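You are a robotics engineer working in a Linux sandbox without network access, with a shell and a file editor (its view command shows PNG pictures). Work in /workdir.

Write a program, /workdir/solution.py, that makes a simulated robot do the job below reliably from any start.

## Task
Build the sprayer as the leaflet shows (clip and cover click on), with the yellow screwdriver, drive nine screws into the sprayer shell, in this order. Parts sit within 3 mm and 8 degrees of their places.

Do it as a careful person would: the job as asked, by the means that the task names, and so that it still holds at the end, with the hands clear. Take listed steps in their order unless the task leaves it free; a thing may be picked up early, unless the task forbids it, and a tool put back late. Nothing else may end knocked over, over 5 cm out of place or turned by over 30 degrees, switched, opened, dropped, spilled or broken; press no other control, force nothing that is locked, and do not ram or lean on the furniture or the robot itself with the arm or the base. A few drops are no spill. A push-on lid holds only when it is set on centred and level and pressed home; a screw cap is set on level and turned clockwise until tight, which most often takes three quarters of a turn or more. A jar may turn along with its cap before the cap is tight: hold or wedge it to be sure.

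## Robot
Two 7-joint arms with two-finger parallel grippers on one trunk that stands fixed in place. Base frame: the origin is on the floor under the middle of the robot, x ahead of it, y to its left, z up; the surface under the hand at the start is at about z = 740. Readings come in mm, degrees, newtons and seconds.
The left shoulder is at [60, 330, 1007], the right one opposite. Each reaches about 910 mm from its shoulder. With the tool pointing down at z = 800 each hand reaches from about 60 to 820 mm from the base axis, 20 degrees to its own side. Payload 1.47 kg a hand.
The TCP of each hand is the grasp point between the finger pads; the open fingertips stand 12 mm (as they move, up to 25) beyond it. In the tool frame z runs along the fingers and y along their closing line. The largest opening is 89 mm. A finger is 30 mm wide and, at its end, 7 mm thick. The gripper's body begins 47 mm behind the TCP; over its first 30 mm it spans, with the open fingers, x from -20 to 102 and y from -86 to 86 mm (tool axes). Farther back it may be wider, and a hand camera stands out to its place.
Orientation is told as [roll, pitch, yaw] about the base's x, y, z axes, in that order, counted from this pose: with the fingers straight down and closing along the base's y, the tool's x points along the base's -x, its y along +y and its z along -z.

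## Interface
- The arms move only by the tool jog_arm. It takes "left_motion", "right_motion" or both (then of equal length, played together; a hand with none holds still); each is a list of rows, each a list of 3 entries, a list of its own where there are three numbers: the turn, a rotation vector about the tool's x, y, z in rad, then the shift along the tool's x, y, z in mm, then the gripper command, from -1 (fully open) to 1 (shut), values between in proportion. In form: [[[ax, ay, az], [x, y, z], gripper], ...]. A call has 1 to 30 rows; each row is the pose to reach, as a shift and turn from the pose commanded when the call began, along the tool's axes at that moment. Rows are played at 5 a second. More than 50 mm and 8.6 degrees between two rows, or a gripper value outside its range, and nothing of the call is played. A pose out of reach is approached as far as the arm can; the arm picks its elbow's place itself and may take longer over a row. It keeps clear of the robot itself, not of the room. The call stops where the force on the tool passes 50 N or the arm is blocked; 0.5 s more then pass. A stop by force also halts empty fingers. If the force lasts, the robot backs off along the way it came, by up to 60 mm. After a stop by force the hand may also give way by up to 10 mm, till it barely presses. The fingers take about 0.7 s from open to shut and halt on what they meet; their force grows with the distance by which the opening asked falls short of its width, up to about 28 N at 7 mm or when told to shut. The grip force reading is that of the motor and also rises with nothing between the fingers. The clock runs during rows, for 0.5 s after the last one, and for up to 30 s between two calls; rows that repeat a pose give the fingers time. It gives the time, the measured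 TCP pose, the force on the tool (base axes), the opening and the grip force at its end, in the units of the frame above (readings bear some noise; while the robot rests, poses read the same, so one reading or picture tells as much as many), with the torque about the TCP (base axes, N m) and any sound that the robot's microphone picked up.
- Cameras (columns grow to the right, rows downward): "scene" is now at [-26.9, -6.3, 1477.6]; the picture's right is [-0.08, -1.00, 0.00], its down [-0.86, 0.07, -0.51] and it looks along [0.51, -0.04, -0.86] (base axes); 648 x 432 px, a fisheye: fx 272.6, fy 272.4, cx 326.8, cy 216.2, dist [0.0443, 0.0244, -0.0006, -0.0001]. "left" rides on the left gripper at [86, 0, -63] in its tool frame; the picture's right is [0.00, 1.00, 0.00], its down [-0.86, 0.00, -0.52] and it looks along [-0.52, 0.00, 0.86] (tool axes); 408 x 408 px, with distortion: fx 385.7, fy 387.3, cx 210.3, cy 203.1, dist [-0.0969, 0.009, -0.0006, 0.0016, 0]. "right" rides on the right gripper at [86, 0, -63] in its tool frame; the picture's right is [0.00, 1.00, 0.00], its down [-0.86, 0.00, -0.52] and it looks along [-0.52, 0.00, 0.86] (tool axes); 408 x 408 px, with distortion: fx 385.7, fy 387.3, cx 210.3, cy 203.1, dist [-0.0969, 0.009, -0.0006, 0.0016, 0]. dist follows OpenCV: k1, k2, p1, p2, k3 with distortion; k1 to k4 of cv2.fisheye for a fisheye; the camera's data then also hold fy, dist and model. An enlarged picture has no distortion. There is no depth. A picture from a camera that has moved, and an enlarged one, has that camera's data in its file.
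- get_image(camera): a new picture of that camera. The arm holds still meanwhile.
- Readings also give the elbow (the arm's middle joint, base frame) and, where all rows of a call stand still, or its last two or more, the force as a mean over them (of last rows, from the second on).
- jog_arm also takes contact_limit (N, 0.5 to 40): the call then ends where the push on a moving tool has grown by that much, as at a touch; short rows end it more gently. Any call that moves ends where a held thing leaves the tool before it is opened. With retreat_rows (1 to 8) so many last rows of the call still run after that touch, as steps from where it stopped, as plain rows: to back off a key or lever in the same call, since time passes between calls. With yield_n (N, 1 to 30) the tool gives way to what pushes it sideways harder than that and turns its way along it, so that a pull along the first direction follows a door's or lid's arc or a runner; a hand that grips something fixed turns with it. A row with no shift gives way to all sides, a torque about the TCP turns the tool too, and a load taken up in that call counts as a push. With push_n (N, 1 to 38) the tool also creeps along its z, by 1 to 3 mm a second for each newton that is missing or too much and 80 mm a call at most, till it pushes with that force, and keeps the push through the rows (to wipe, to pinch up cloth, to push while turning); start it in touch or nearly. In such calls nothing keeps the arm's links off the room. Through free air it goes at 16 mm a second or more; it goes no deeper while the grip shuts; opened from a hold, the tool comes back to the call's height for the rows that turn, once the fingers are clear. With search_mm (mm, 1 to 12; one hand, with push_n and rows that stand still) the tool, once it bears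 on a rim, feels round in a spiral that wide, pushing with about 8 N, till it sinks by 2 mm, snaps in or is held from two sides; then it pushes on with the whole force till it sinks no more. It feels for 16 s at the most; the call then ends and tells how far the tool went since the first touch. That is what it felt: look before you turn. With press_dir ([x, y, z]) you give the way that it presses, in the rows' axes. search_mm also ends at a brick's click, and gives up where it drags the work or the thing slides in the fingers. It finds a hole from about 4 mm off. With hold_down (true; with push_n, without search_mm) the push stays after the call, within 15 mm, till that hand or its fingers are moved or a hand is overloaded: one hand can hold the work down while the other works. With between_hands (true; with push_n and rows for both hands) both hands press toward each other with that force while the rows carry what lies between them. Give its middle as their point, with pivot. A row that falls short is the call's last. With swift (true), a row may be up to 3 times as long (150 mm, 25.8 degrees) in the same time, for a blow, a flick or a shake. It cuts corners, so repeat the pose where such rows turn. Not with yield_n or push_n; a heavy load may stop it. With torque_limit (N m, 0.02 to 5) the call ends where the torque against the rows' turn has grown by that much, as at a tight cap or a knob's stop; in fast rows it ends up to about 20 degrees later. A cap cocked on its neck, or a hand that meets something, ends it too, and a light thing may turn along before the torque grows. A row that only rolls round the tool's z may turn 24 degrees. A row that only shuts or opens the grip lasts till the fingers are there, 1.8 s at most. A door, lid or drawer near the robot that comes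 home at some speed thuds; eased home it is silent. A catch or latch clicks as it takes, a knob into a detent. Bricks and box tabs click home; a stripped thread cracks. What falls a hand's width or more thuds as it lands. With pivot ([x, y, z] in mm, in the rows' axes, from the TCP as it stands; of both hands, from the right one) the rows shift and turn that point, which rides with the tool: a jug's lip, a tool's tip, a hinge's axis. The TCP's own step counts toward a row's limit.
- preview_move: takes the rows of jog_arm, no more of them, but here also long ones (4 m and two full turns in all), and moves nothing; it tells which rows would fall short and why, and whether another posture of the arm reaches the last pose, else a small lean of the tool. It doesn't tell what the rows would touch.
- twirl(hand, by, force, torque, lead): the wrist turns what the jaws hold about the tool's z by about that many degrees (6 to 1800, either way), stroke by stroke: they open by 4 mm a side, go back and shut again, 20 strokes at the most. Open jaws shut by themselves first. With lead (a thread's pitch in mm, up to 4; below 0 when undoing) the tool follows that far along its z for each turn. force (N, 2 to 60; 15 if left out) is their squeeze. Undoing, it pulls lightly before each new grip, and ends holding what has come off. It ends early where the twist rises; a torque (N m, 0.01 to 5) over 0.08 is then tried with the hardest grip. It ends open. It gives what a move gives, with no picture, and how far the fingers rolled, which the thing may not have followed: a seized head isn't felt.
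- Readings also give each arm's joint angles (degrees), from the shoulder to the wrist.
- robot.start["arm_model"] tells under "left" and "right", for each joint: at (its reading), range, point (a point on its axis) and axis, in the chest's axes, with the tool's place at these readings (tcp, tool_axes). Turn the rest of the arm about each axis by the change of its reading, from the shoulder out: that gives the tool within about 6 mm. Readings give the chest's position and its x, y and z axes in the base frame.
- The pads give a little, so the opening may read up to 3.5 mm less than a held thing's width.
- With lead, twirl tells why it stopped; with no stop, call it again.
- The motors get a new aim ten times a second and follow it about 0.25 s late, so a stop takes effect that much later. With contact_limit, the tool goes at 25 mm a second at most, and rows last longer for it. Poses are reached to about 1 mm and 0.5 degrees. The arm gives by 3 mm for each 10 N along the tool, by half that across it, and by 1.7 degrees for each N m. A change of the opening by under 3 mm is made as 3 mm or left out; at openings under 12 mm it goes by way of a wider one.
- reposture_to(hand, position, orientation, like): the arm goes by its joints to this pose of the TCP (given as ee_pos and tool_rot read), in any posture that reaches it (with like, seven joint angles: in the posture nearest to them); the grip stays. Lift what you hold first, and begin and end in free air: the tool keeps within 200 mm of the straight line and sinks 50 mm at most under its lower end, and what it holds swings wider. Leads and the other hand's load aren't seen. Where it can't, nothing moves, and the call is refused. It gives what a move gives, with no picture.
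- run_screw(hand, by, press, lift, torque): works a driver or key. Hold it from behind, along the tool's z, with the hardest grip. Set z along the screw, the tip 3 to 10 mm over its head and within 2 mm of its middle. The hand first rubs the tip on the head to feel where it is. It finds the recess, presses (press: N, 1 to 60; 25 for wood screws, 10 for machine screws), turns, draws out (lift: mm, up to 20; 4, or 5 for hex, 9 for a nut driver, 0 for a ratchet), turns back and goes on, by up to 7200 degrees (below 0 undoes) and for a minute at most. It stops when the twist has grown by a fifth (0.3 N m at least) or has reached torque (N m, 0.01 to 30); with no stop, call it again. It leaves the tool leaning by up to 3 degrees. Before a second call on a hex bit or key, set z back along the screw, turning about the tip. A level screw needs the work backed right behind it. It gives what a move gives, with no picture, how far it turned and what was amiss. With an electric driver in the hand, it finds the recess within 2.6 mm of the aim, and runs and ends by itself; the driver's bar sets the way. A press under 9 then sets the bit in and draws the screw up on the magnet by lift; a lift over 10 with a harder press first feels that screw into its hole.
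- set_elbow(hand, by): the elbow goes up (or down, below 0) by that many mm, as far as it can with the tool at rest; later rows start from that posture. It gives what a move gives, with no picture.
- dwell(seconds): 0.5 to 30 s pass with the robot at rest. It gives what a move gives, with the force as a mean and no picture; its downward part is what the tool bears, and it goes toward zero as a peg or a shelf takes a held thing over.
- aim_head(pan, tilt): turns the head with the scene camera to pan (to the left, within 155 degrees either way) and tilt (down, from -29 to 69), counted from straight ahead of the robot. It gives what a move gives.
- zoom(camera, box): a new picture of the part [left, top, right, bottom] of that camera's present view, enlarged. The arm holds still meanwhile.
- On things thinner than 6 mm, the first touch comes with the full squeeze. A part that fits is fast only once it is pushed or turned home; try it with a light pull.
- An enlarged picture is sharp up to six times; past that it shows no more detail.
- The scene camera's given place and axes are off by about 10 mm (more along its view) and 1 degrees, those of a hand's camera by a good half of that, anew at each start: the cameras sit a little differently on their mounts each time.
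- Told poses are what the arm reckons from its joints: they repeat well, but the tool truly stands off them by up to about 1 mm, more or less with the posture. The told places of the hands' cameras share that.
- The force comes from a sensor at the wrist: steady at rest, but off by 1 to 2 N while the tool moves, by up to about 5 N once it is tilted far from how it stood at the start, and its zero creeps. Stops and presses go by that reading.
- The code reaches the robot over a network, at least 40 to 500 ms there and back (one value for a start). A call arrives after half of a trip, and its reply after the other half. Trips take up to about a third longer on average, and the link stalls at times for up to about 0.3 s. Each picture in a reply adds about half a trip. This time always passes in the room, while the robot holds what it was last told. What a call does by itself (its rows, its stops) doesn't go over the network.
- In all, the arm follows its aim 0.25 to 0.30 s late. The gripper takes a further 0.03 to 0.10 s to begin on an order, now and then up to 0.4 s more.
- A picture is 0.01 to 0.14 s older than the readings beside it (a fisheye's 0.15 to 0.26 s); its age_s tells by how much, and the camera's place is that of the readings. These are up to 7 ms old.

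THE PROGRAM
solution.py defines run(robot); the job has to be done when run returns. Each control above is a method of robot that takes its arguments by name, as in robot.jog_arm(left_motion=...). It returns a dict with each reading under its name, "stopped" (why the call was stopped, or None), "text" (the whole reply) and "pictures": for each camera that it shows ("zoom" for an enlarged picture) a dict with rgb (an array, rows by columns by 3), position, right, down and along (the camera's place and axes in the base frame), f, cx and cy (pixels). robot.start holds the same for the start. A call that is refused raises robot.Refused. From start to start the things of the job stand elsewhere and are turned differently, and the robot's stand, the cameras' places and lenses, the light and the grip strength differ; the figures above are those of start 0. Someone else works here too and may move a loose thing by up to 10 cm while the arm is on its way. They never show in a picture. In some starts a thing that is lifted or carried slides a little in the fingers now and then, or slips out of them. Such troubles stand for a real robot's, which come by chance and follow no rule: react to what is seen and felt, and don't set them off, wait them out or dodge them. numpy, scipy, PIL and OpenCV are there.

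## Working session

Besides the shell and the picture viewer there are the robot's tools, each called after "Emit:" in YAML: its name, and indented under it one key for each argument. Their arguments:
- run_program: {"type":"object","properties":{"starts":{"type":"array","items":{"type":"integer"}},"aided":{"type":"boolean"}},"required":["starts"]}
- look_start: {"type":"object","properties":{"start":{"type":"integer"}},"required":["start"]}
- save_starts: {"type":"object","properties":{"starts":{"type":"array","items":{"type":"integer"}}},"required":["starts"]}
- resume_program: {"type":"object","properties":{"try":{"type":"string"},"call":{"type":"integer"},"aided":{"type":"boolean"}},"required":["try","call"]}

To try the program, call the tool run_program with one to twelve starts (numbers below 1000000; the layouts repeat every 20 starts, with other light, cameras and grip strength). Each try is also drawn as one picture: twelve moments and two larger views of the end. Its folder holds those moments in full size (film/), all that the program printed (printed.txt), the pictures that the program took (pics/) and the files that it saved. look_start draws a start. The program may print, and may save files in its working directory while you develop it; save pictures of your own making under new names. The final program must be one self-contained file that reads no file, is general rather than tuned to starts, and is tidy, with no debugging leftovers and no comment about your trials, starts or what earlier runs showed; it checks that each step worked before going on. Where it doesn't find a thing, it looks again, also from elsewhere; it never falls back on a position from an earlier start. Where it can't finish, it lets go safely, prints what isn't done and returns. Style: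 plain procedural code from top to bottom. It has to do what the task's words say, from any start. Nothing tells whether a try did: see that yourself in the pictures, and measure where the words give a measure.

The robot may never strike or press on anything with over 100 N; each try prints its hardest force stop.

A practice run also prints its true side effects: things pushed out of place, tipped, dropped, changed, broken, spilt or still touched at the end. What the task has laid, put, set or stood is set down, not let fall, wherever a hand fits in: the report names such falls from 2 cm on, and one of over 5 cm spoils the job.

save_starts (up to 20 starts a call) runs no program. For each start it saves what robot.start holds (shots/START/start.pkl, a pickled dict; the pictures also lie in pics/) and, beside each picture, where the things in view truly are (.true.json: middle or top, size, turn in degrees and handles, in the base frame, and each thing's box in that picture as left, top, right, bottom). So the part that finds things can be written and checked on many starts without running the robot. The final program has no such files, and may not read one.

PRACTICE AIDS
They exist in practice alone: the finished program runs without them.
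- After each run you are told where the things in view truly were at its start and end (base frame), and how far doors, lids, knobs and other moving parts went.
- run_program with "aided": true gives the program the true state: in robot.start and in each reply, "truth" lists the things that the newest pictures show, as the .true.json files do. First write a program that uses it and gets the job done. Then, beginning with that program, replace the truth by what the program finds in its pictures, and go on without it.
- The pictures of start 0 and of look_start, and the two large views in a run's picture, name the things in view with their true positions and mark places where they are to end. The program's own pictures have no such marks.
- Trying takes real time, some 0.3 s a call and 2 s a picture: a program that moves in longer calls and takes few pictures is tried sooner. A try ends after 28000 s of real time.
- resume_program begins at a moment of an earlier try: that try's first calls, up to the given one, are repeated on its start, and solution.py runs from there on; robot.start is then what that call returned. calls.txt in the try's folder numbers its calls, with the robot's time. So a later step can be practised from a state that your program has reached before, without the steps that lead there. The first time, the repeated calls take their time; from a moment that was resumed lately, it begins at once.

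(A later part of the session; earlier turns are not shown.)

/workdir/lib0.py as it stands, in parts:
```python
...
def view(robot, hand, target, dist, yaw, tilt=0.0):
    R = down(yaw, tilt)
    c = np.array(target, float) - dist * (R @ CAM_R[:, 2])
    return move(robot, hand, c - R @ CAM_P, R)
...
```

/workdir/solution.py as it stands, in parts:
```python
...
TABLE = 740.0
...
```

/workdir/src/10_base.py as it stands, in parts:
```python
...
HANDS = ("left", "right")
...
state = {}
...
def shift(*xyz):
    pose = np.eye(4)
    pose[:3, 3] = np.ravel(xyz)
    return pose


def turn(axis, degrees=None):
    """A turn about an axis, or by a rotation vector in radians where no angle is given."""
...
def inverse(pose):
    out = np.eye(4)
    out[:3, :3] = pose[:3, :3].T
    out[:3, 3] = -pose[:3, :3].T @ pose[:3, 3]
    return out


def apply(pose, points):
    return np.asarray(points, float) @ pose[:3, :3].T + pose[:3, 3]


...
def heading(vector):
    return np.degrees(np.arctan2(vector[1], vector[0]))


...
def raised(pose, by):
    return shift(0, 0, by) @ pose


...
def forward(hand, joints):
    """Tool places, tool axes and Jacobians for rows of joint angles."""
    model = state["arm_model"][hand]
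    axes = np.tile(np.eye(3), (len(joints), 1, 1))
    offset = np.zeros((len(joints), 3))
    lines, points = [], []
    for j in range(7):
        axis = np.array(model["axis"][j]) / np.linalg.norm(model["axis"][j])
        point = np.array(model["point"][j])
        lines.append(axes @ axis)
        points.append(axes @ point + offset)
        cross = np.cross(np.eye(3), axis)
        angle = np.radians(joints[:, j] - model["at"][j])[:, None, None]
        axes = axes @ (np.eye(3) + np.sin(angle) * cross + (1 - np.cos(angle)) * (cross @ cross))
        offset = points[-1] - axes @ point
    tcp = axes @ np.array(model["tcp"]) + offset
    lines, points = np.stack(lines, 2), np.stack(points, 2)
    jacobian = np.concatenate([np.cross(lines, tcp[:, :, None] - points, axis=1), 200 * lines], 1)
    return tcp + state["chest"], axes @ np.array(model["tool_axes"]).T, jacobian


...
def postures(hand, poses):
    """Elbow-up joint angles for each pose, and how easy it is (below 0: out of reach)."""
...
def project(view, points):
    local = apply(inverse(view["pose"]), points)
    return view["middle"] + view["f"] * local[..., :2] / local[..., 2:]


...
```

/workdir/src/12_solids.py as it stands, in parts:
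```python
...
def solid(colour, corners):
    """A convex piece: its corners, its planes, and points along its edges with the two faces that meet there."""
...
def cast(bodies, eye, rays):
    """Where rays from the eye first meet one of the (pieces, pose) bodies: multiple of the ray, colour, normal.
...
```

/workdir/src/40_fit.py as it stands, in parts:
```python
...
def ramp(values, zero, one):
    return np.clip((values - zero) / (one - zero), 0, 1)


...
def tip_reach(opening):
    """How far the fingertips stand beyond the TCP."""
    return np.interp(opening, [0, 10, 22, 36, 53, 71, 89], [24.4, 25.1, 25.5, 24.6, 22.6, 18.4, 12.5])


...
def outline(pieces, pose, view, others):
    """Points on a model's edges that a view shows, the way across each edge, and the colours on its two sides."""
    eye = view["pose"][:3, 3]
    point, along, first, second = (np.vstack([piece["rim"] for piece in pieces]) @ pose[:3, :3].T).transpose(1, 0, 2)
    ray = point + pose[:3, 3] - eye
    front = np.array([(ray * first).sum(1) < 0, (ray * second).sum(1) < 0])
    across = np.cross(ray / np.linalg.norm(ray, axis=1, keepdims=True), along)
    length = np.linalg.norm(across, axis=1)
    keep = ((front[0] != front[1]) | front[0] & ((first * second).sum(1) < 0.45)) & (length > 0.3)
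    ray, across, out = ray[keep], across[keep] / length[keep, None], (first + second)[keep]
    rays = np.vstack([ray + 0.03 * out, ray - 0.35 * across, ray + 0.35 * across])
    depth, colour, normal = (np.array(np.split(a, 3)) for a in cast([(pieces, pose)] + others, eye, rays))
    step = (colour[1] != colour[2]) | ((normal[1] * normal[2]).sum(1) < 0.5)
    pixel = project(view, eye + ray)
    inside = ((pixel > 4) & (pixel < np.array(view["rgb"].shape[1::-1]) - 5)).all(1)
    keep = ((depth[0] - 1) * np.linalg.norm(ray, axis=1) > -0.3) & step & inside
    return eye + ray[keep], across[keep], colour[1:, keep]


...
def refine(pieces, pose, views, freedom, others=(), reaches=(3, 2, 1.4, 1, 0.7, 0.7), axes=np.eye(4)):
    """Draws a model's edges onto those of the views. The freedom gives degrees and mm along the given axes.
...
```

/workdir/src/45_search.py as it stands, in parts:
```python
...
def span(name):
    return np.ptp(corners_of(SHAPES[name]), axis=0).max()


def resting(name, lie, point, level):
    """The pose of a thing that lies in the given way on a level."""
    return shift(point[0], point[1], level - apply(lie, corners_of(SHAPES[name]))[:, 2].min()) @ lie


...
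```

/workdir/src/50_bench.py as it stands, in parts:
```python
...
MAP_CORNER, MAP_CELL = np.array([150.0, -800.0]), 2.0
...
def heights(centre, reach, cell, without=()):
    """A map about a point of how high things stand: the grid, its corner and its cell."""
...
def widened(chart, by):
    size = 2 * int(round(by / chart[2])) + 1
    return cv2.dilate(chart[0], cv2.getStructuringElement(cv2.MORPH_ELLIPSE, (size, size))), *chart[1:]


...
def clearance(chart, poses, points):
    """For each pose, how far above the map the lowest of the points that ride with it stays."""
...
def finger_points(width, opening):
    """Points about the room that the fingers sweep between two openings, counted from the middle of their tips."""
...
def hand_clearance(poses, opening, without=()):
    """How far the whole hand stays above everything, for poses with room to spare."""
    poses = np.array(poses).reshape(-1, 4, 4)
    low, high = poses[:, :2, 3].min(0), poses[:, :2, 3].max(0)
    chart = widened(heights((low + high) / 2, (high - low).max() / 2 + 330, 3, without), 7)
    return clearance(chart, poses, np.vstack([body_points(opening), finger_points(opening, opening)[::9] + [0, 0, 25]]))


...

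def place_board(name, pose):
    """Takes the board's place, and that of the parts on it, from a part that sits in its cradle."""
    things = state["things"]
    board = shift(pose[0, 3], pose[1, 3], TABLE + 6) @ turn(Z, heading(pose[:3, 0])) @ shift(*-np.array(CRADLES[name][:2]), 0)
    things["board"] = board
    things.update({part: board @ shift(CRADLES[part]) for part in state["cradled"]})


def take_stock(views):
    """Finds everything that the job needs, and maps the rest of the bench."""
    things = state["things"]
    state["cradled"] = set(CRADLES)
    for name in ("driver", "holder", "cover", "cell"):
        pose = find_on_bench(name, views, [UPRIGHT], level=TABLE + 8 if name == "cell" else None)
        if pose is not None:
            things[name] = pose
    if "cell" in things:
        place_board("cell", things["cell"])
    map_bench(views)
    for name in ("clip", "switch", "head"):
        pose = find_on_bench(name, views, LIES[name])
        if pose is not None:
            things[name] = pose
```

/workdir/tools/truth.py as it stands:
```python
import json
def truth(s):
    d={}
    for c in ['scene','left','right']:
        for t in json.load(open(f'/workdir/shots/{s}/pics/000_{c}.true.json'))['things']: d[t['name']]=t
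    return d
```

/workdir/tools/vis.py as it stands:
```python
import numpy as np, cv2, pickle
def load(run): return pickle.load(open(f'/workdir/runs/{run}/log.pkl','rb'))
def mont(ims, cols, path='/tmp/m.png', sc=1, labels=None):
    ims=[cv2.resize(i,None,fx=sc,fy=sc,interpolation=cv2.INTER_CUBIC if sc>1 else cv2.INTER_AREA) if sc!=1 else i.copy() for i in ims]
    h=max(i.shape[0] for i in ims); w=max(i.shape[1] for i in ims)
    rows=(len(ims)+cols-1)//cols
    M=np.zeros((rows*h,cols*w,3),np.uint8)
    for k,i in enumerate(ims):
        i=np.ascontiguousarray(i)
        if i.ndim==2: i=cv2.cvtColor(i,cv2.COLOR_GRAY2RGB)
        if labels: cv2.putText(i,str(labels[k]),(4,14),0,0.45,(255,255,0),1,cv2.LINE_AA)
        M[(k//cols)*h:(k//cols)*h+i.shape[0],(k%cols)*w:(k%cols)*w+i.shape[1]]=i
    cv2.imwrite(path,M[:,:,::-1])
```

View /tmp/m.png

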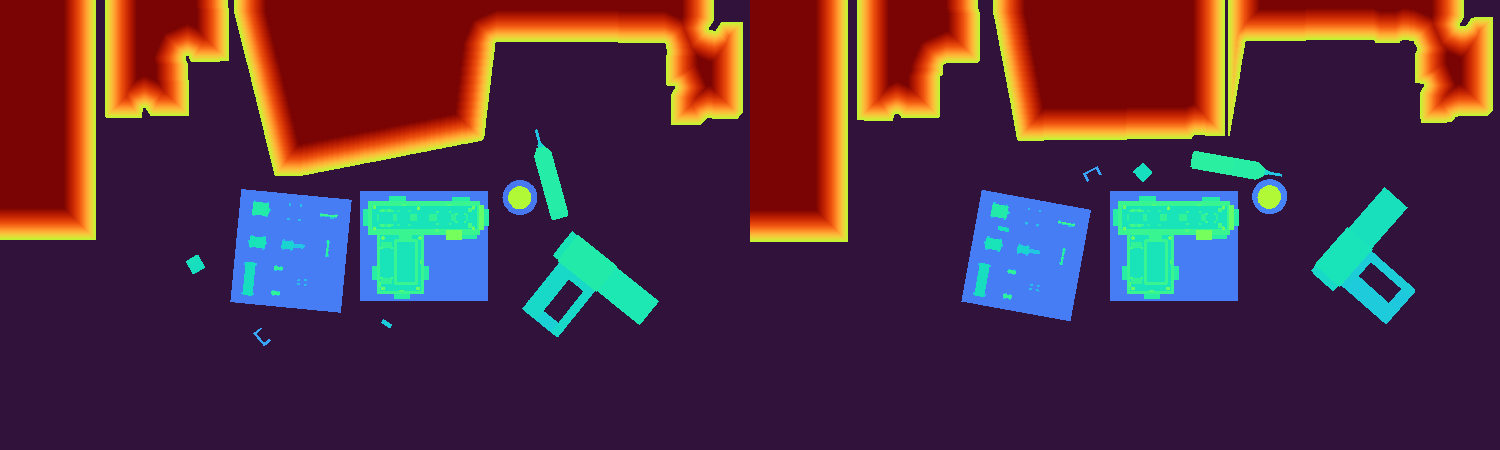

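```bash
cd /workdir; python3 - <<'E'
s=open('src/50_bench.py').read()
i=s.index('def place_board'); j=s.index('def take_stock')
s=s[:i]+'''def place_board(board, views):
    """Fits the parts board, with the parts that are still on it, to the pictures from the head."""
    kit = SHAPES["board"][:1] + [solid(piece["colour"], piece["corners"] + CRADLES[name])
                                 for name in state["cradled"] for piece in SHAPES[name]]
    board = shift(board[0, 3], board[1, 3], TABLE + 6) @ turn(Z, heading(board[:3, 0]))
    board, _ = refine(kit, board, views, [0.01, 0.01, 5, 9, 9, 0.01], reaches=(10, 7, 4, 3, 2, 1.4))
    state["things"].update({name: board @ shift(CRADLES[name]) for name in state["cradled"]}, board=board)


'''+s[j:]
s=s.replace('''place_board("cell", things["cell"])''','''place_board(things["cell"] @ inverse(shift(CRADLES["cell"])), views)''')
open('src/50_bench.py','w').write(s)
s=open('src/40_fit.py').read()
s=s.replace('''    ray, across, out = ray[keep], across[keep] / length[keep, None], (first + second)[keep]
''','''    pixel = project(view, eye + ray)
    keep &= ((pixel > 4) & (pixel < np.array(view["rgb"].shape[1::-1]) - 5)).all(1)
    ray, across, out = ray[keep], across[keep] / length[keep, None], (first + second)[keep]
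''').replace('''    pixel = project(view, eye + ray)
    inside = ((pixel > 4) & (pixel < np.array(view["rgb"].shape[1::-1]) - 5)).all(1)
''','').replace(" & step & inside"," & step")
open('src/40_fit.py','w').write(s)
E
cat > src/60_plan.py <<'E'


# ---------------------------------------------------------------- choosing a grasp

def contact_map(name, axis, width):
    """Points of a thing's middle plane where both pads would touch it, and where something stands out between them."""
    pace = max(0.7, span(name) / 90)
    line = np.arange(-0.8 * span(name), 0.8 * span(name), pace)
    first, second = np.eye(3)[axis == 0]
    points = (line[:, None, None] * first + line[None, :, None] * second).reshape(-1, 3)
    half = np.array([1e4 * (1 - cast([(SHAPES[name], np.eye(4))], side * 1e4 * axis, points - side * 1e4 * axis)[0])
                     for side in (-1, 1)])
    return points[(np.abs(half - width / 2) < 0.01 * width + 0.02).all(0)], points[(half > width / 2 + 1.2).any(0)], pace ** 2


def grasps_of(name):
    """For each closing axis the frames of the fingertips, in the thing's axes, that hold it, and the cost of each."""
    if name in state["grasps"]:
        return state["grasps"][name]
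    families = []
    sideways, depths = (a.ravel() for a in np.meshgrid(np.arange(-12, 13, 3.0), np.arange(-14, 24, 1.0)))
    for axis, width in GRIPS[name]:
        touch, bulge, area = contact_map(name, axis, width)
        frames, costs, ways = [], [], []
        for angle in range(0, 360, 5):
            along = apply(turn(axis, angle), np.roll(axis, 1))
            frame = np.eye(4)
            frame[:3, :3] = np.array([np.cross(axis, along), axis, along]).T
            (x, z), (bulge_x, bulge_z) = ((p @ frame[:3, 0] - sideways[:, None], p @ along - depths[:, None]) for p in (touch, bulge))
            covered = (np.abs(x) < 14.5) & (z < -1.5) & (z > -38) & (np.abs(x) + z < 11.5)
            held = covered.sum(1) * area
            worth = held / (held + 0.4 * min(len(touch) * area, 150))
            lever = np.abs((covered * x).sum(1) / np.maximum(covered.sum(1), 1) + sideways)
            good = (worth > 0.2) & ~((np.abs(bulge_x) < 15.5) & (bulge_z < 0.7)).any(1)
            for half in (0, 180):
                some = np.tile(frame @ turn(Z, half), (good.sum(), 1, 1))
                some[:, :3, 3] = sideways[good, None] * frame[:3, 0] + depths[good, None] * along
                frames.append(some)
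                costs.append((4 * (1 - worth) + lever / 15 + np.abs(sideways) / 25)[good])
                ways.append(np.full(good.sum(), 2 * angle + half // 180))
        families.append({"width": width, "frames": np.vstack(frames), "costs": np.hstack(costs), "ways": np.hstack(ways)})
    state["grasps"][name] = families
    return families


def opened(width, play):
    return max(width + 2 * play, 13)


def finger_costs(name, pose, family, seating):
    """The cost of each grasp of a thing at a pose for want of room, and by how much it must be let go too high."""
    tips = pose @ family["frames"]
    lean = np.degrees(np.arccos(np.clip(-tips[:, 2, 2], -1, 1)))
    usable = (lean < 66) & (np.abs(tips[:, 2, 1]) < 0.35)
    chart = heights(pose[:3, 3], 75, 0.5, [name])
    points = finger_points(family["width"], opened(family["width"], 2.5 if seating else 3.5))
    tight, roomy = np.full((2, len(tips)), -99.0)
    tight[usable] = clearance(widened(chart, 1), tips[usable], points) - 0.6
    allowance = 3 if seating and name in ROLL_AXES else 0
    usable &= tight >= -allowance
    roomy[usable] = clearance(widened(chart, 2), tips[usable], points) - 1.6
    drop = np.clip(-tight, 0, allowance)
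    return np.where(usable, (lean / 60) ** 2 + lean / 150 + 0.3 * drop + 0.5 * ramp(roomy, 0, -2), np.inf), drop


def shortlist(family, costs):
    """The cheapest grasp for each way of pointing the hand."""
    order = np.argsort(costs)[:np.isfinite(costs).sum()]
    return order[np.unique(family["ways"][order], return_index=True)[1]]


def reach_costs(hand, poses):
    """The cost of poses for an arm, which must also get a little way above them."""
    if not len(poses):
        return np.zeros(0)
    ease = postures(hand, np.vstack([poses, raised(poses, 70)]))[1].reshape(2, -1).min(0)
    return np.where(ease > 0, (1 - ease) ** 2, np.inf)


def carries(name, start, goal, memory):
    """Ways to take a thing from one pose to another without letting go: the grasps, with their costs for the hand."""
    options = []
    for index, family in enumerate(grasps_of(name)):
        for pose, seating in ((start, False), (goal, True)):
            if (pose.tobytes(), seating, index) not in memory:
                memory[pose.tobytes(), seating, index] = finger_costs(name, pose, family, seating)
        (picking, _), (placing, drop) = memory[start.tobytes(), False, index], memory[goal.tobytes(), True, index]
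        costs = family["costs"] + picking + placing
        chosen = shortlist(family, costs)
        if len(chosen):
            holds = family["frames"][chosen] @ shift(0, 0, -tip_reach(family["width"]))
            opening = opened(family["width"], 5)
            room = np.minimum(*(hand_clearance(pose @ holds, opening, [name]) for pose in (start, goal)))
            options += [{"cost": costs[k] + ramp(clear, 3, 0), "hold": hold, "width": family["width"], "drop": drop[k], "goal": goal}
                        for k, hold, clear in zip(chosen, holds, room) if clear > -1.5]
    return options


def cheapest(options, start, goal_of=lambda option: option["goal"]):
    """The best of the options that an arm can reach at both ends, with that arm; None where there is none."""
    best = None
    if options:
        holds = np.array([option["hold"] for option in options])
        goals = np.array([goal_of(option) for option in options])
        for hand in HANDS:
            costs = [option["cost"] for option in options] + reach_costs(hand, start @ holds) + reach_costs(hand, goals @ holds)
            k = costs.argmin()
            if costs[k] < (np.inf if best is None else best["cost"]):
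                best = dict(options[k], cost=costs[k], hand=hand, goal=goals[k])
    return best


def free_spots(name, count):
    """Places on the bare bench with the most room about them that both arms reach well."""
    chart = heights(np.array([600.0, 0]), 800, MAP_CELL, [name])
    grid = chart[0][int((MAP_CORNER[0] - chart[1][0]) / MAP_CELL):][:len(state["bare"])]
    bare = cv2.morphologyEx(state["bare"], cv2.MORPH_CLOSE, np.ones((3, 3)))
    count_, labels = cv2.connectedComponents(bare, connectivity=4)
    bench = labels == np.bincount(labels[(grid == TABLE) & (bare > 0) & (cv2.dilate((grid > TABLE).astype(np.uint8) * (grid < TABLE + 10), np.ones((15, 15))) > 0)]).argmax()
    room = cv2.distanceTransform((bench & (grid == TABLE)).astype(np.uint8), cv2.DIST_L2, 5) * MAP_CELL
    cells = np.stack(np.meshgrid(*map(np.arange, room.shape), indexing="ij"), -1) * MAP_CELL + MAP_CORNER
    far = np.max([np.linalg.norm(cells - state["arm_model"][hand]["point"][0][:2], axis=-1) for hand in HANDS], axis=0)
    merit = np.minimum(room, 55) - 0.25 * np.maximum(far - 600, 0) - 0.01 * far - 999 * (room < span(name) / 2 + 12)
    spots = []
    while len(spots) < count and merit.max() > -200:
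        spots.append(cells[np.unravel_index(merit.argmax(), merit.shape)])
        merit[np.linalg.norm(cells - spots[-1], axis=-1) < 120] = -999
    return spots


def seats_of(name):
    seat = state["things"]["shell"] @ shift(SEATS[name])
    return [seat, seat @ turn(Z, 180)] if name in REVERSIBLE and name not in state["cradled"] else [seat]


def plan(name):
    """The next carry of a part: into its seat, or where that can't be done, to a stop on the bench."""
    start, memory = state["things"][name], {}
    seats = seats_of(name)
    best = cheapest([option for seat in seats for option in carries(name, start, seat, memory)], start)
    if best is not None and (best["cost"] < 5.5 or name in state["cradled"]):
        return dict(best, final=True)
    best = best and dict(best, final=True, cost=best["cost"] + 3)
    for spot in free_spots(name, 3):
        for lie in [lie for lie in LIES[name] if lie is not UPRIGHT or name not in ("green", "lamp")]:
            stop = resting(name, lie, spot, TABLE)
            there = carries(name, start, stop, memory)
            on = [option for seat in seats for option in carries(name, stop, seat, memory)]
            for yaw in range(0, 360, 30):
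                turned = shift(stop[:3, 3]) @ turn(Z, yaw) @ shift(-stop[:3, 3]) @ stop
                first = cheapest([option for option in there], start, lambda option: turned)
                if first is None:
                    continue
                second = cheapest(on, turned)
                cost = first["cost"] + (second["cost"] if second else 20 - 3 * lie[2, 2] + 9 * (lie[2, :3] @ start[2, :3] > 0.9))
                if best is None or cost < best["cost"]:
                    best = dict(first, cost=cost, final=False)
        if best is not None and best["cost"] < 12:
            break
    return best
E
cat > /tmp/a.py <<'E'
exec(open('/workdir/tools/lib.py').read())
from truth import truth
import time
def say(*a): pass
st=load('011_start0')[-1]['state']
for k in ('arm_model','chest'): state[k]=st[k]
state['grasps']={}
for s in map(int,sys.argv[1:]):
    T=truth(s); c=T['sprayer shell']['centre'] if s!=1 else [453,-50]
    S=shift(c[0],c[1],771.65)@turn(Z,-90); b=T['grey parts board']; B=shift(b['centre'][0],b['centre'][1],746)@turn(Z,b['yaw'])
    state.update(things={'shell':S,'nest':S,'board':B},tall=np.full((450, 800), TABLE, np.float32),cradled=set(CRADLES))
    state['things'].update({n:B@shift(CRADLES[n]) for n in CRADLES})
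    out=[]
    for n in SEATS:
        if n in CRADLES:
            t0=time.time(); p=state['things'][n]
            o=cheapest(carries(n,p,seats_of(n)[0],{}),p)
            if o is None: out.append(n+':NONE')
            else:
                H=o['hold']; out.append('%s:%s%.1f w%d t%d d%.0f'%(n,o['hand'][0].upper(),o['cost'],o['width'],np.degrees(np.arccos(-H[2,2])),o['drop']))
        if n!='cover': state['things'][n]=S@shift(SEATS[n])
    print(s,' '.join(out),flush=True)
E
export OMP_NUM_THREADS=1; time (python3 /tmp/a.py 0 2 4 6 8 10 12 14 16 18 & python3 /tmp/a.py 1 3 5 7 9 11 13 15 17 19; wait) 2>&1 | sort -n
```

```text
0 motor:NONE filter:L3.3 w30 t4 d0 green:R1.7 w1 t19 d0 jet:NONE lamp:NONE black:L3.2 w16 t4 d0 red:L3.6 w16 t4 d0 cell:L3.0 w18 t0 d1
1 motor:NONE filter:L2.2 w30 t0 d0 green:L1.7 w1 t19 d0 jet:NONE lamp:NONE black:R3.2 w16 t4 d0 red:L3.6 w16 t4 d0 cell:L3.1 w18 t0 d1
2 motor:NONE filter:L2.1 w30 t0 d0 green:L1.7 w1 t19 d0 jet:NONE lamp:NONE black:L3.2 w16 t4 d0 red:L3.6 w16 t4 d0 cell:L3.0 w18 t0 d1
3 motor:NONE filter:R3.2 w30 t9 d0 green:R1.7 w1 t19 d0 jet:NONE lamp:NONE black:L3.2 w16 t4 d0 red:R3.6 w16 t4 d0 cell:L2.9 w18 t0 d1
4 motor:NONE filter:R2.5 w30 t4 d0 green:R2.0 w1 t19 d0 jet:NONE lamp:R4.0 w1 t30 d0 black:L3.2 w16 t4 d0 red:L3.6 w16 t4 d0 cell:R2.9 w18 t0 d1
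5 motor:NONE filter:L2.3 w30 t0 d0 green:R1.7 w1 t19 d0 jet:NONE lamp:NONE black:R3.2 w16 t4 d0 red:L3.6 w16 t4 d0 cell:R3.0 w18 t0 d1
6 motor:NONE filter:R2.4 w30 t4 d0 green:R1.7 w1 t19 d0 jet:NONE lamp:L5.6 w1 t35 d0 black:L3.2 w16 t4 d0 red:L3.6 w16 t4 d0 cell:R2.9 w18 t0 d1
7 motor:NONE filter:L3.4 w30 t4 d0 green:R1.7 w1 t19 d0 jet:NONE lamp:NONE black:L3.2 w16 t4 d0 red:L3.6 w16 t4 d0 cell:L3.0 w18 t0 d1
8 motor:NONE filter:R4.3 w30 t20 d0 green:R4.8 w1 t44 d0 jet:NONE lamp:NONE black:R3.3 w16 t4 d0 red:R3.5 w16 t14 d0 cell:L3.2 w18 t0 d1
9 motor:NONE filter:L2.3 w30 t0 d0 green:L1.7 w1 t19 d0 jet:NONE lamp:NONE black:R3.4 w16 t4 d0 red:R3.4 w16 t14 d0 cell:L4.1 w18 t4 d0
10 motor:NONE filter:NONE green:R1.8 w1 t19 d0 jet:NONE lamp:NONE black:L3.2 w16 t4 d0 red:L3.6 w16 t4 d0 cell:L3.0 w18 t0 d1
11 motor:NONE filter:L2.2 w30 t0 d0 green:R1.8 w1 t19 d0 jet:NONE lamp:R4.9 w1 t30 d0 black:R3.2 w16 t4 d0 red:R3.5 w16 t14 d0 cell:L3.5 w18 t0 d1
12 motor:NONE filter:L2.3 w30 t0 d0 green:R1.7 w1 t19 d0 jet:NONE lamp:NONE black:R3.2 w16 t4 d0 red:L3.6 w16 t4 d0 cell:L3.1 w18 t0 d1
13 motor:NONE filter:R2.1 w30 t0 d0 green:R2.0 w1 t19 d0 jet:NONE lamp:R4.0 w1 t30 d0 black:R3.2 w16 t4 d0 red:R3.6 w16 t4 d0 cell:R2.9 w18 t0 d1
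14 motor:NONE filter:L3.5 w30 t9 d0 green:L2.1 w1 t20 d0 jet:NONE lamp:NONE black:L3.2 w16 t4 d0 red:L3.6 w16 t4 d0 cell:L3.0 w18 t0 d1
15 motor:L5.9 w30 t35 d0 filter:R2.1 w30 t0 d0 green:R1.7 w1 t19 d0 jet:NONE lamp:R4.1 w1 t30 d0 black:R3.2 w16 t4 d0 red:R3.6 w16 t4 d0 cell:R2.9 w18 t0 d1
16 motor:NONE filter:L2.3 w30 t0 d0 green:R1.8 w1 t19 d0 jet:NONE lamp:R4.2 w1 t30 d0 black:R3.2 w16 t4 d0 red:L3.6 w16 t4 d0 cell:R3.0 w18 t0 d1
17 motor:NONE filter:L2.3 w30 t0 d0 green:L1.7 w1 t19 d0 jet:NONE lamp:R4.1 w1 t30 d0 black:R3.2 w16 t4 d0 red:R3.6 w16 t4 d0 cell:R3.1 w18 t0 d1
18 motor:NONE filter:R3.6 w30 t14 d0 green:R1.7 w1 t19 d0 jet:NONE lamp:NONE black:L3.2 w16 t4 d0 red:R3.5 w16 t14 d0 cell:L3.0 w18 t0 d1
19 motor:NONE filter:R5.1 w30 t20 d0 green:R2.2 w1 t19 d0 jet:NONE lamp:NONE black:L3.2 w16 t4 d0 red:R3.5 w16 t14 d0 cell:L3.0 w18 t0 d1
real	1m12.661s
user	2m16.954s
sys	0m3.028s
```

```bash
cd /workdir; ls; wc -l src/*
```

```text
__pycache__
kin0.py
lib0.py
pics
runs
shots
solution.py
src
start0
tools
  340 src/10_base.py
   70 src/12_solids.py
   95 src/15_models.py
   27 src/20_holes.py
  119 src/30_calibrate.py
  106 src/40_fit.py
  100 src/45_search.py
  190 src/50_bench.py
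  160 src/60_plan.py
   16 src/dev.py
 1223 total
```

```bash
cd /workdir; cat src/10_base.py src/12_solids.py
```

```text
"""Builds the sprayer after its leaflet and drives the nine screws.

Poses are 4 x 4 matrices in the base frame, lengths are in mm and angles in degrees.
"""
import cv2
import numpy as np
from scipy.optimize import least_squares
from scipy.spatial import ConvexHull, cKDTree
from scipy.spatial.transform import Rotation

HANDS = ("left", "right")
SIDE = {"left": 1, "right": -1}
X, Y, Z = np.eye(3)

state = {}


class Trouble(Exception):
    """A step did not work."""


# ---------------------------------------------------------------- poses

def shift(*xyz):
    pose = np.eye(4)
    pose[:3, 3] = np.ravel(xyz)
    return pose


def turn(axis, degrees=None):
    """A turn about an axis, or by a rotation vector in radians where no angle is given."""
    vector = np.asarray(axis, float)
    if degrees is not None:
        vector = vector / np.linalg.norm(vector) * np.radians(degrees)
    pose = np.eye(4)
    pose[:3, :3] = cv2.Rodrigues(vector)[0]
    return pose


def inverse(pose):
    out = np.eye(4)
    out[:3, :3] = pose[:3, :3].T
    out[:3, 3] = -pose[:3, :3].T @ pose[:3, 3]
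    return out


def apply(pose, points):
    return np.asarray(points, float) @ pose[:3, :3].T + pose[:3, 3]


def rotation_vector(pose):
    return Rotation.from_matrix(pose[:3, :3]).as_rotvec()


def nudge(step):
    """The pose of a small step: a rotation vector, then a shift."""
    return shift(step[3:6]) @ turn(step[:3])


def gap(a, b):
    """Distance and angle between two poses."""
    step = inverse(a) @ b
    return np.linalg.norm(step[:3, 3]), np.degrees(np.linalg.norm(rotation_vector(step)))


def heading(vector):
    return np.degrees(np.arctan2(vector[1], vector[0]))


def swing(a, b):
    """The shortest turn that takes direction a to direction b."""
    axis = np.cross(a, b)
    sine = np.linalg.norm(axis)
    return turn(axis / max(sine, 1e-9) * np.arctan2(sine, np.dot(a, b)))


def raised(pose, by):
    return shift(0, 0, by) @ pose


def pointing_down(yaw, tilt=0.0):
    """A tool orientation; a positive tilt turns the hand's camera towards the vertical."""
    return turn(Z, yaw) @ turn(Y, 180 + tilt)


# ---------------------------------------------------------------- arm kinematics

def forward(hand, joints):
    """Tool places, tool axes and Jacobians for rows of joint angles."""
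    model = state["arm_model"][hand]
    axes = np.tile(np.eye(3), (len(joints), 1, 1))
    offset = np.zeros((len(joints), 3))
    lines, points = [], []
    for j in range(7):
        axis = np.array(model["axis"][j]) / np.linalg.norm(model["axis"][j])
        point = np.array(model["point"][j])
        lines.append(axes @ axis)
        points.append(axes @ point + offset)
        cross = np.cross(np.eye(3), axis)
        angle = np.radians(joints[:, j] - model["at"][j])[:, None, None]
        axes = axes @ (np.eye(3) + np.sin(angle) * cross + (1 - np.cos(angle)) * (cross @ cross))
        offset = points[-1] - axes @ point
    tcp = axes @ np.array(model["tcp"]) + offset
    lines, points = np.stack(lines, 2), np.stack(points, 2)
    jacobian = np.concatenate([np.cross(lines, tcp[:, :, None] - points, axis=1), 200 * lines], 1)
    return tcp + state["chest"], axes @ np.array(model["tool_axes"]).T, jacobian


def converge(hand, poses, joints, rounds):
    """Moves rows of joint angles towards the poses. The last joint is left to turn without end."""
    low, high = np.array(state["arm_model"][hand]["range"]).T + [[6], [-6]]
    low[3], low[6], high[6] = 38, -np.inf, np.inf
    for _ in range(rounds):
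        tcp, axes, jacobian = forward(hand, joints)
        twist = Rotation.from_matrix(poses[:, :3, :3] @ axes.transpose(0, 2, 1)).as_rotvec()
        error = np.hstack([poses[:, :3, 3] - tcp, 200 * twist])
        damped = jacobian @ jacobian.transpose(0, 2, 1) + 50 * np.eye(6)
        step = np.degrees(jacobian.transpose(0, 2, 1) @ np.linalg.solve(damped, error[:, :, None]))[:, :, 0]
        step /= np.maximum(1, np.abs(step).max(1, keepdims=True) / 25)
        joints = np.clip(joints + step, low, high)
    return joints, np.linalg.norm(error, axis=1)


def postures(hand, poses):
    """Elbow-up joint angles for each pose, and how easy it is (below 0: out of reach)."""
    poses = np.array(poses).reshape(-1, 4, 4)
    wrist = poses[:, :3, 3] - 250 * poses[:, :3, 2] - state["arm_model"][hand]["point"][0]
    joints = np.tile([0.0, 25, 0, 95, 0, 60, 0], (len(poses), 1))
    joints[:, 0] = state["arm_model"][hand]["axis"][0][2] * heading(wrist.T)
    _, axes, jacobian = forward(hand, joints)
    across = np.cross(axes[:, :, 1], poses[:, :3, 1])
    joints[:, 6] = np.degrees(np.arctan2((across * jacobian[:, 3:, 6]).sum(1) / 200,
                                         (axes[:, :, 1] * poses[:, :3, 1]).sum(1)))
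    joints, error = converge(hand, poses, joints, 14)
    joints[:, 6] = (joints[:, 6] + 180) % 360 - 180
    ease = np.min([(joints[:, 3] - 40) / 25, (165 - joints[:, 3]) / 20, (168 - np.abs(joints[:, 6])) / 20,
                   (joints[:, 5] - 15) / 20, (165 - joints[:, 5]) / 20, (110 - np.abs(joints[:, 4])) / 40,
                   np.ones(len(poses))], axis=0)
    return joints, np.where(error < 1, ease, -9)


# ---------------------------------------------------------------- moving the hands

def call(control, **arguments):
    reply = getattr(state["robot"], control)(**arguments)
    if "t" in reply:
        state["reply"] = reply
    return reply


def reading(hand, name):
    return np.array(state["reply"][f"{hand}_{name}"], float)


def tool(hand):
    """The measured pose of a hand."""
    roll, pitch, yaw = reading(hand, "tool_rot")
    return shift(reading(hand, "ee_pos") + state[hand]["offset"]) @ turn(Z, yaw) @ turn(Y, pitch) @ turn(X, roll) @ turn(Y, 180)


def play(hand, poses, **options):
    """Plays the poses as rows and keeps track of the commanded pose. Returns why it stopped, or None."""
    arm = state[hand]
    for first in range(0, len(poses), 20):
        start = arm["aim"]
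        steps = [inverse(start) @ pose for pose in poses[first:first + 20]]
        rows = [[rotation_vector(s).tolist(), s[:3, 3].tolist(), arm["grip"]] for s in steps]
        reply = call("jog_arm", **{f"{hand}_motion": rows}, **options)
        arm["aim"] = start @ steps[-1]
        if reply["stopped"]:
            way = [start] + list(poses[first:first + 20])
            arm["aim"] = nearest_on_way(way, tool(hand))
            return reply["stopped"]
        distance, angle = gap(arm["aim"], tool(hand))
        if not options and (distance > 6 or angle > 3):
            arm["aim"] = tool(hand)
            return "fell short"
    return None


def nearest_on_way(way, pose):
    fine = [p for a, b in zip(way, way[1:]) for p in between(a, b, 0.25, 0.25)]
    return min(fine, key=lambda p: np.linalg.norm(p[:3, 3] - pose[:3, 3]) + np.abs(p - pose)[:3, :3].sum() * 20)


def between(a, b, step=45.0, angle=8.0, extra_twist=0.0):
    """Poses on the straight way from a to b, ending with b."""
    lean = swing(a[:3, 2], b[:3, 2])
    twist = heading((inverse(lean @ a) @ b)[:3, 0]) + extra_twist
    lean, way = rotation_vector(lean), b[:3, 3] - a[:3, 3]
    degrees = np.hypot(np.degrees(np.linalg.norm(lean)), twist)
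    count = int(np.ceil(max(np.linalg.norm(way) / step, degrees / angle, 1)))
    poses = []
    for part in np.arange(1, count + 1) / count:
        pose = turn(lean * part) @ a @ turn(Z, twist * part)
        pose[:3, 3] = a[:3, 3] + way * part
        poses.append(pose)
    return poses


def move(hand, *poses, step=45.0, **options):
    """Straight moves through the poses."""
    way = [state[hand]["aim"], *poses]
    return play(hand, [p for a, b in zip(way, way[1:]) for p in between(a, b, step)], **options)


def set_opening(hand, width):
    """Opens or shuts the fingers and returns the opening that they reach."""
    state[hand]["grip"] = float(np.clip(1 - width / 44.4, -1, 1))
    play(hand, [state[hand]["aim"]])
    return float(reading(hand, "gripper_width"))


def follow(hand, poses):
    """The joint angles that the arm would end with after the poses, or None where it would get stuck."""
    joints = reading(hand, "joint angles")[None]
    for pose in poses:
        joints, error = converge(hand, pose[None], joints, 3)
        if error[0] > 8 or abs(joints[0, 6]) > 178:
            return None
    return joints[0]


def travel(hand, goal, height):
    """Takes the hand to the goal, crossing with its TCP at the given height or above."""
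    start = state[hand]["aim"]
    if gap(start, goal)[0] < 0.2 and gap(start, goal)[1] < 0.2:
        return
    up, over = (raised(p, max(0, height - p[2, 3])) for p in (start, goal))
    wanted = postures(hand, goal)[0][0]
    for extra in (0, 360, -360):
        way = between(start, up) + between(up, over, extra_twist=extra) + between(over, goal)
        end = follow(hand, way)
        if end is not None and abs(end[6] - wanted[6]) < 120:
            stop = play(hand, way)
            if stop is None:
                return
            if stop != "fell short":
                raise Trouble(f"the {hand} hand met something on its way")
            break
    reposture(hand, goal, height + 60)


def reposture(hand, goal, height):
    """Goes to the goal by the joints, high above the bench, and ends with the elbow up."""
    start = state[hand]["aim"]
    up, over = (raised(p, max(0, height - p[2, 3])) for p in (start, goal))
    move(hand, up)
    angles = Rotation.from_matrix((over @ turn(Y, 180))[:3, :3]).as_euler("xyz", degrees=True)
    try:
        call("reposture_to", hand=hand, position=(over[:3, 3] - state[hand]["offset"]).tolist(), orientation=angles.tolist(),
             like=postures(hand, over)[0][0].tolist())
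    except state["robot"].Refused as refusal:
        raise Trouble(f"the {hand} arm cannot get there") from refusal
    state[hand]["aim"] = over if gap(over, tool(hand))[0] < 3 else tool(hand)
    if move(hand, goal):
        raise Trouble(f"the {hand} arm cannot get there")


def park(hand):
    travel(hand, shift(300, 500 * SIDE[hand], 1050) @ pointing_down(90 * SIDE[hand]), 900)


# ---------------------------------------------------------------- cameras

def told_pose(picture):
    left, _, right = np.linalg.svd(np.array([picture["right"], picture["down"], picture["along"]]).T)
    pose = shift(picture["position"])
    pose[:3, :3] = left @ right
    return pose


def camera_pose(camera):
    if camera == "scene":
        return state["scene"]["told"] @ state["scene"]["error"]
    return tool(camera) @ state[camera]["mount"] @ state[camera]["error"]


def pixel_in_frame(camera, point):
    """Where a point lies in a camera's plain picture, and the pixels per mm there."""
    lens = state[camera]["lens"]
    local = apply(inverse(camera_pose(camera)), point)
    radius = np.hypot(*local[:2]) / max(local[2], 1e-6)
    if lens["model"] == "fisheye":
        angle = np.arctan(radius)
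        bent = angle * (1 + lens["dist"][0] * angle ** 2 + lens["dist"][1] * angle ** 4)
    else:
        bent = radius * (1 + lens["dist"][0] * min(radius, 1) ** 2)
    pixel = [lens["cx"], lens["cy"]] + lens["f"] * bent * local[:2] / max(np.hypot(*local[:2]), 1e-6)
    return pixel, lens["f"] / np.linalg.norm(local)


def look(camera, point, field):
    """An enlarged picture about a point, some field mm wide."""
    pixel, scale = pixel_in_frame(camera, point)
    size = np.array(state[camera]["lens"]["rgb"].shape[1::-1])
    half = min(scale * field, size[1]) / 2
    middle = np.clip(pixel, half, size - half)
    picture = call("zoom", camera=camera, box=[*(middle - half).tolist(), *(middle + half).tolist()])["pictures"]["zoom"]
    told = shift(state[camera]["offset"]) @ told_pose(picture)
    return {"camera": camera, "rgb": np.asarray(picture["rgb"]), "told": told, "pose": told @ state[camera]["error"],
            "f": picture["f"], "middle": np.array([picture["cx"], picture["cy"]]),
            "hands": {h: (tool(h), float(reading(h, "gripper_width"))) for h in HANDS}}


def project(view, points):
    local = apply(inverse(view["pose"]), points)
    return view["middle"] + view["f"] * local[..., :2] / local[..., 2:]


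def on_level(view, pixels, height):
    """The points at a given height that are seen at the pixels."""
    flat = (np.asarray(pixels, float) - view["middle"]) / view["f"]
    rays = np.concatenate([flat, np.ones_like(flat[..., :1])], -1) @ view["pose"][:3, :3].T
    eye = view["pose"][:3, 3]
    return eye + rays * (height - eye[2]) / rays[..., 2:]


def scale_at(view, point):
    return view["f"] / apply(inverse(view["pose"]), point)[2]


def viewpoint(hand, point, distance, yaw, tilt):
    """The tool pose that puts the point in the middle of the hand's picture."""
    return shift(point) @ pointing_down(yaw, tilt) @ shift(
        -apply(state[hand]["mount"], [0, 0, distance]))


def begin(robot):
    start = robot.start
    state.clear()
    state.update(robot=robot, reply=start, arm_model=start["arm_model"], chest=np.array(start["chest position"]),
                 things={}, done=[], grasps={}, tall=np.full((450, 800), TABLE, np.float32))
    for camera in ("scene",) + HANDS:
        state[camera] = {"lens": start["pictures"][camera], "error": np.eye(4), "offset": np.zeros(3)}
    for hand in HANDS:
        state[hand].update(mount=inverse(tool(hand)) @ told_pose(start["pictures"][hand]), aim=tool(hand), grip=-1.0)
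        park(hand)
    call("aim_head", pan=0, tilt=55)
    state["scene"]["told"] = told_pose(call("get_image", camera="scene")["pictures"]["scene"])


# ---------------------------------------------------------------- convex solids

def solid(colour, corners):
    """A convex piece: its corners, its planes, and points along its edges with the two faces that meet there."""
    corners = np.array(corners, float)
    hull = ConvexHull(corners)
    rim = []
    for face, (ends, neighbours) in enumerate(zip(hull.simplices, hull.neighbors)):
        for k, other in enumerate(neighbours):
            first, second = hull.equations[[face, other], :3]
            if face < other and first @ second < 0.9999:
                a, b = corners[np.delete(ends, k)]
                length = np.linalg.norm(b - a)
                count = int(round(length / 1.5))
                rim += [[a + (b - a) * (j + 0.5) / count, (b - a) / length, first, second] for j in range(count)]
    return {"colour": colour, "corners": corners[hull.vertices], "rim": np.array(rim).reshape(-1, 4, 3),
            "planes": np.unique(hull.equations.round(4), axis=0)}


def block(colour, xs, ys, zs, bevel=0.0):
    signs = np.array([[a, b, c] for a in (-1, 1) for b in (-1, 1) for c in (-1, 1)])
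    low, high = np.sort([xs, ys, zs]).T
    return solid(colour, np.vstack([(low + high) / 2 + signs * ((high - low) / 2 - bevel * (1 - axis)) for axis in np.eye(3)]))


def lathe(colour, profile, pose=np.eye(4)):
    """A round piece about the x axis, from pairs of place and radius."""
    angles = np.linspace(0, 2 * np.pi, 32 if max(r for _, r in profile) > 5 else 12, endpoint=False)
    return solid(colour, apply(pose, [[x, r * np.cos(a), r * np.sin(a)] for x, r in profile for a in angles]))


def arch(colour, xs, middle, half_width, floor, height):
    angles = np.linspace(0, np.pi, 17)
    return solid(colour, [[x, middle + half_width * np.cos(a), floor + height * np.sin(a)] for x in xs for a in angles])


def ribs(rows, pose, floor):
    """Grey blocks on a floor, from rows of x from, x to, y from, y to, top."""
    return [solid("light", apply(pose, [[x, y, z] for x in row[:2] for y in row[2:4] for z in (floor, row[4])])) for row in rows]


def posts(x, inner, outer, top):
    """Rows for the four posts of a cradle."""
    return [(a * x - 1.5, a * x + 1.5, b * inner, b * outer, top) for a in (-1, 1) for b in (-1, 1)]


def corners_of(pieces):
    return np.vstack([piece["corners"] for piece in pieces])


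def cast(bodies, eye, rays):
    """Where rays from the eye first meet one of the (pieces, pose) bodies: multiple of the ray, colour, normal.

    Only the first body keeps its colours.
    """
    depth, colour, normal = np.full(len(rays), np.inf), np.full(len(rays), "", "U8"), np.zeros((len(rays), 3))
    for index, (pieces, pose) in enumerate(bodies):
        origin, local = apply(inverse(pose), eye), rays @ pose[:3, :3]
        for piece in pieces:
            planes = piece["planes"]
            facing = local @ planes[:, :3].T + 1e-12
            reach = -(planes[:, :3] @ origin + planes[:, 3]) / facing
            entry = np.where(facing < 0, reach, -np.inf)
            near = entry.max(1)
            hit = (near < np.where(facing > 0, reach, np.inf).min(1)) & (near < depth) & (near > 0)
            depth[hit], colour[hit] = near[hit], "other" if index else piece["colour"]
            normal[hit] = planes[entry[hit].argmax(1), :3] @ pose[:3, :3].T
    return depth, colour, normal
```

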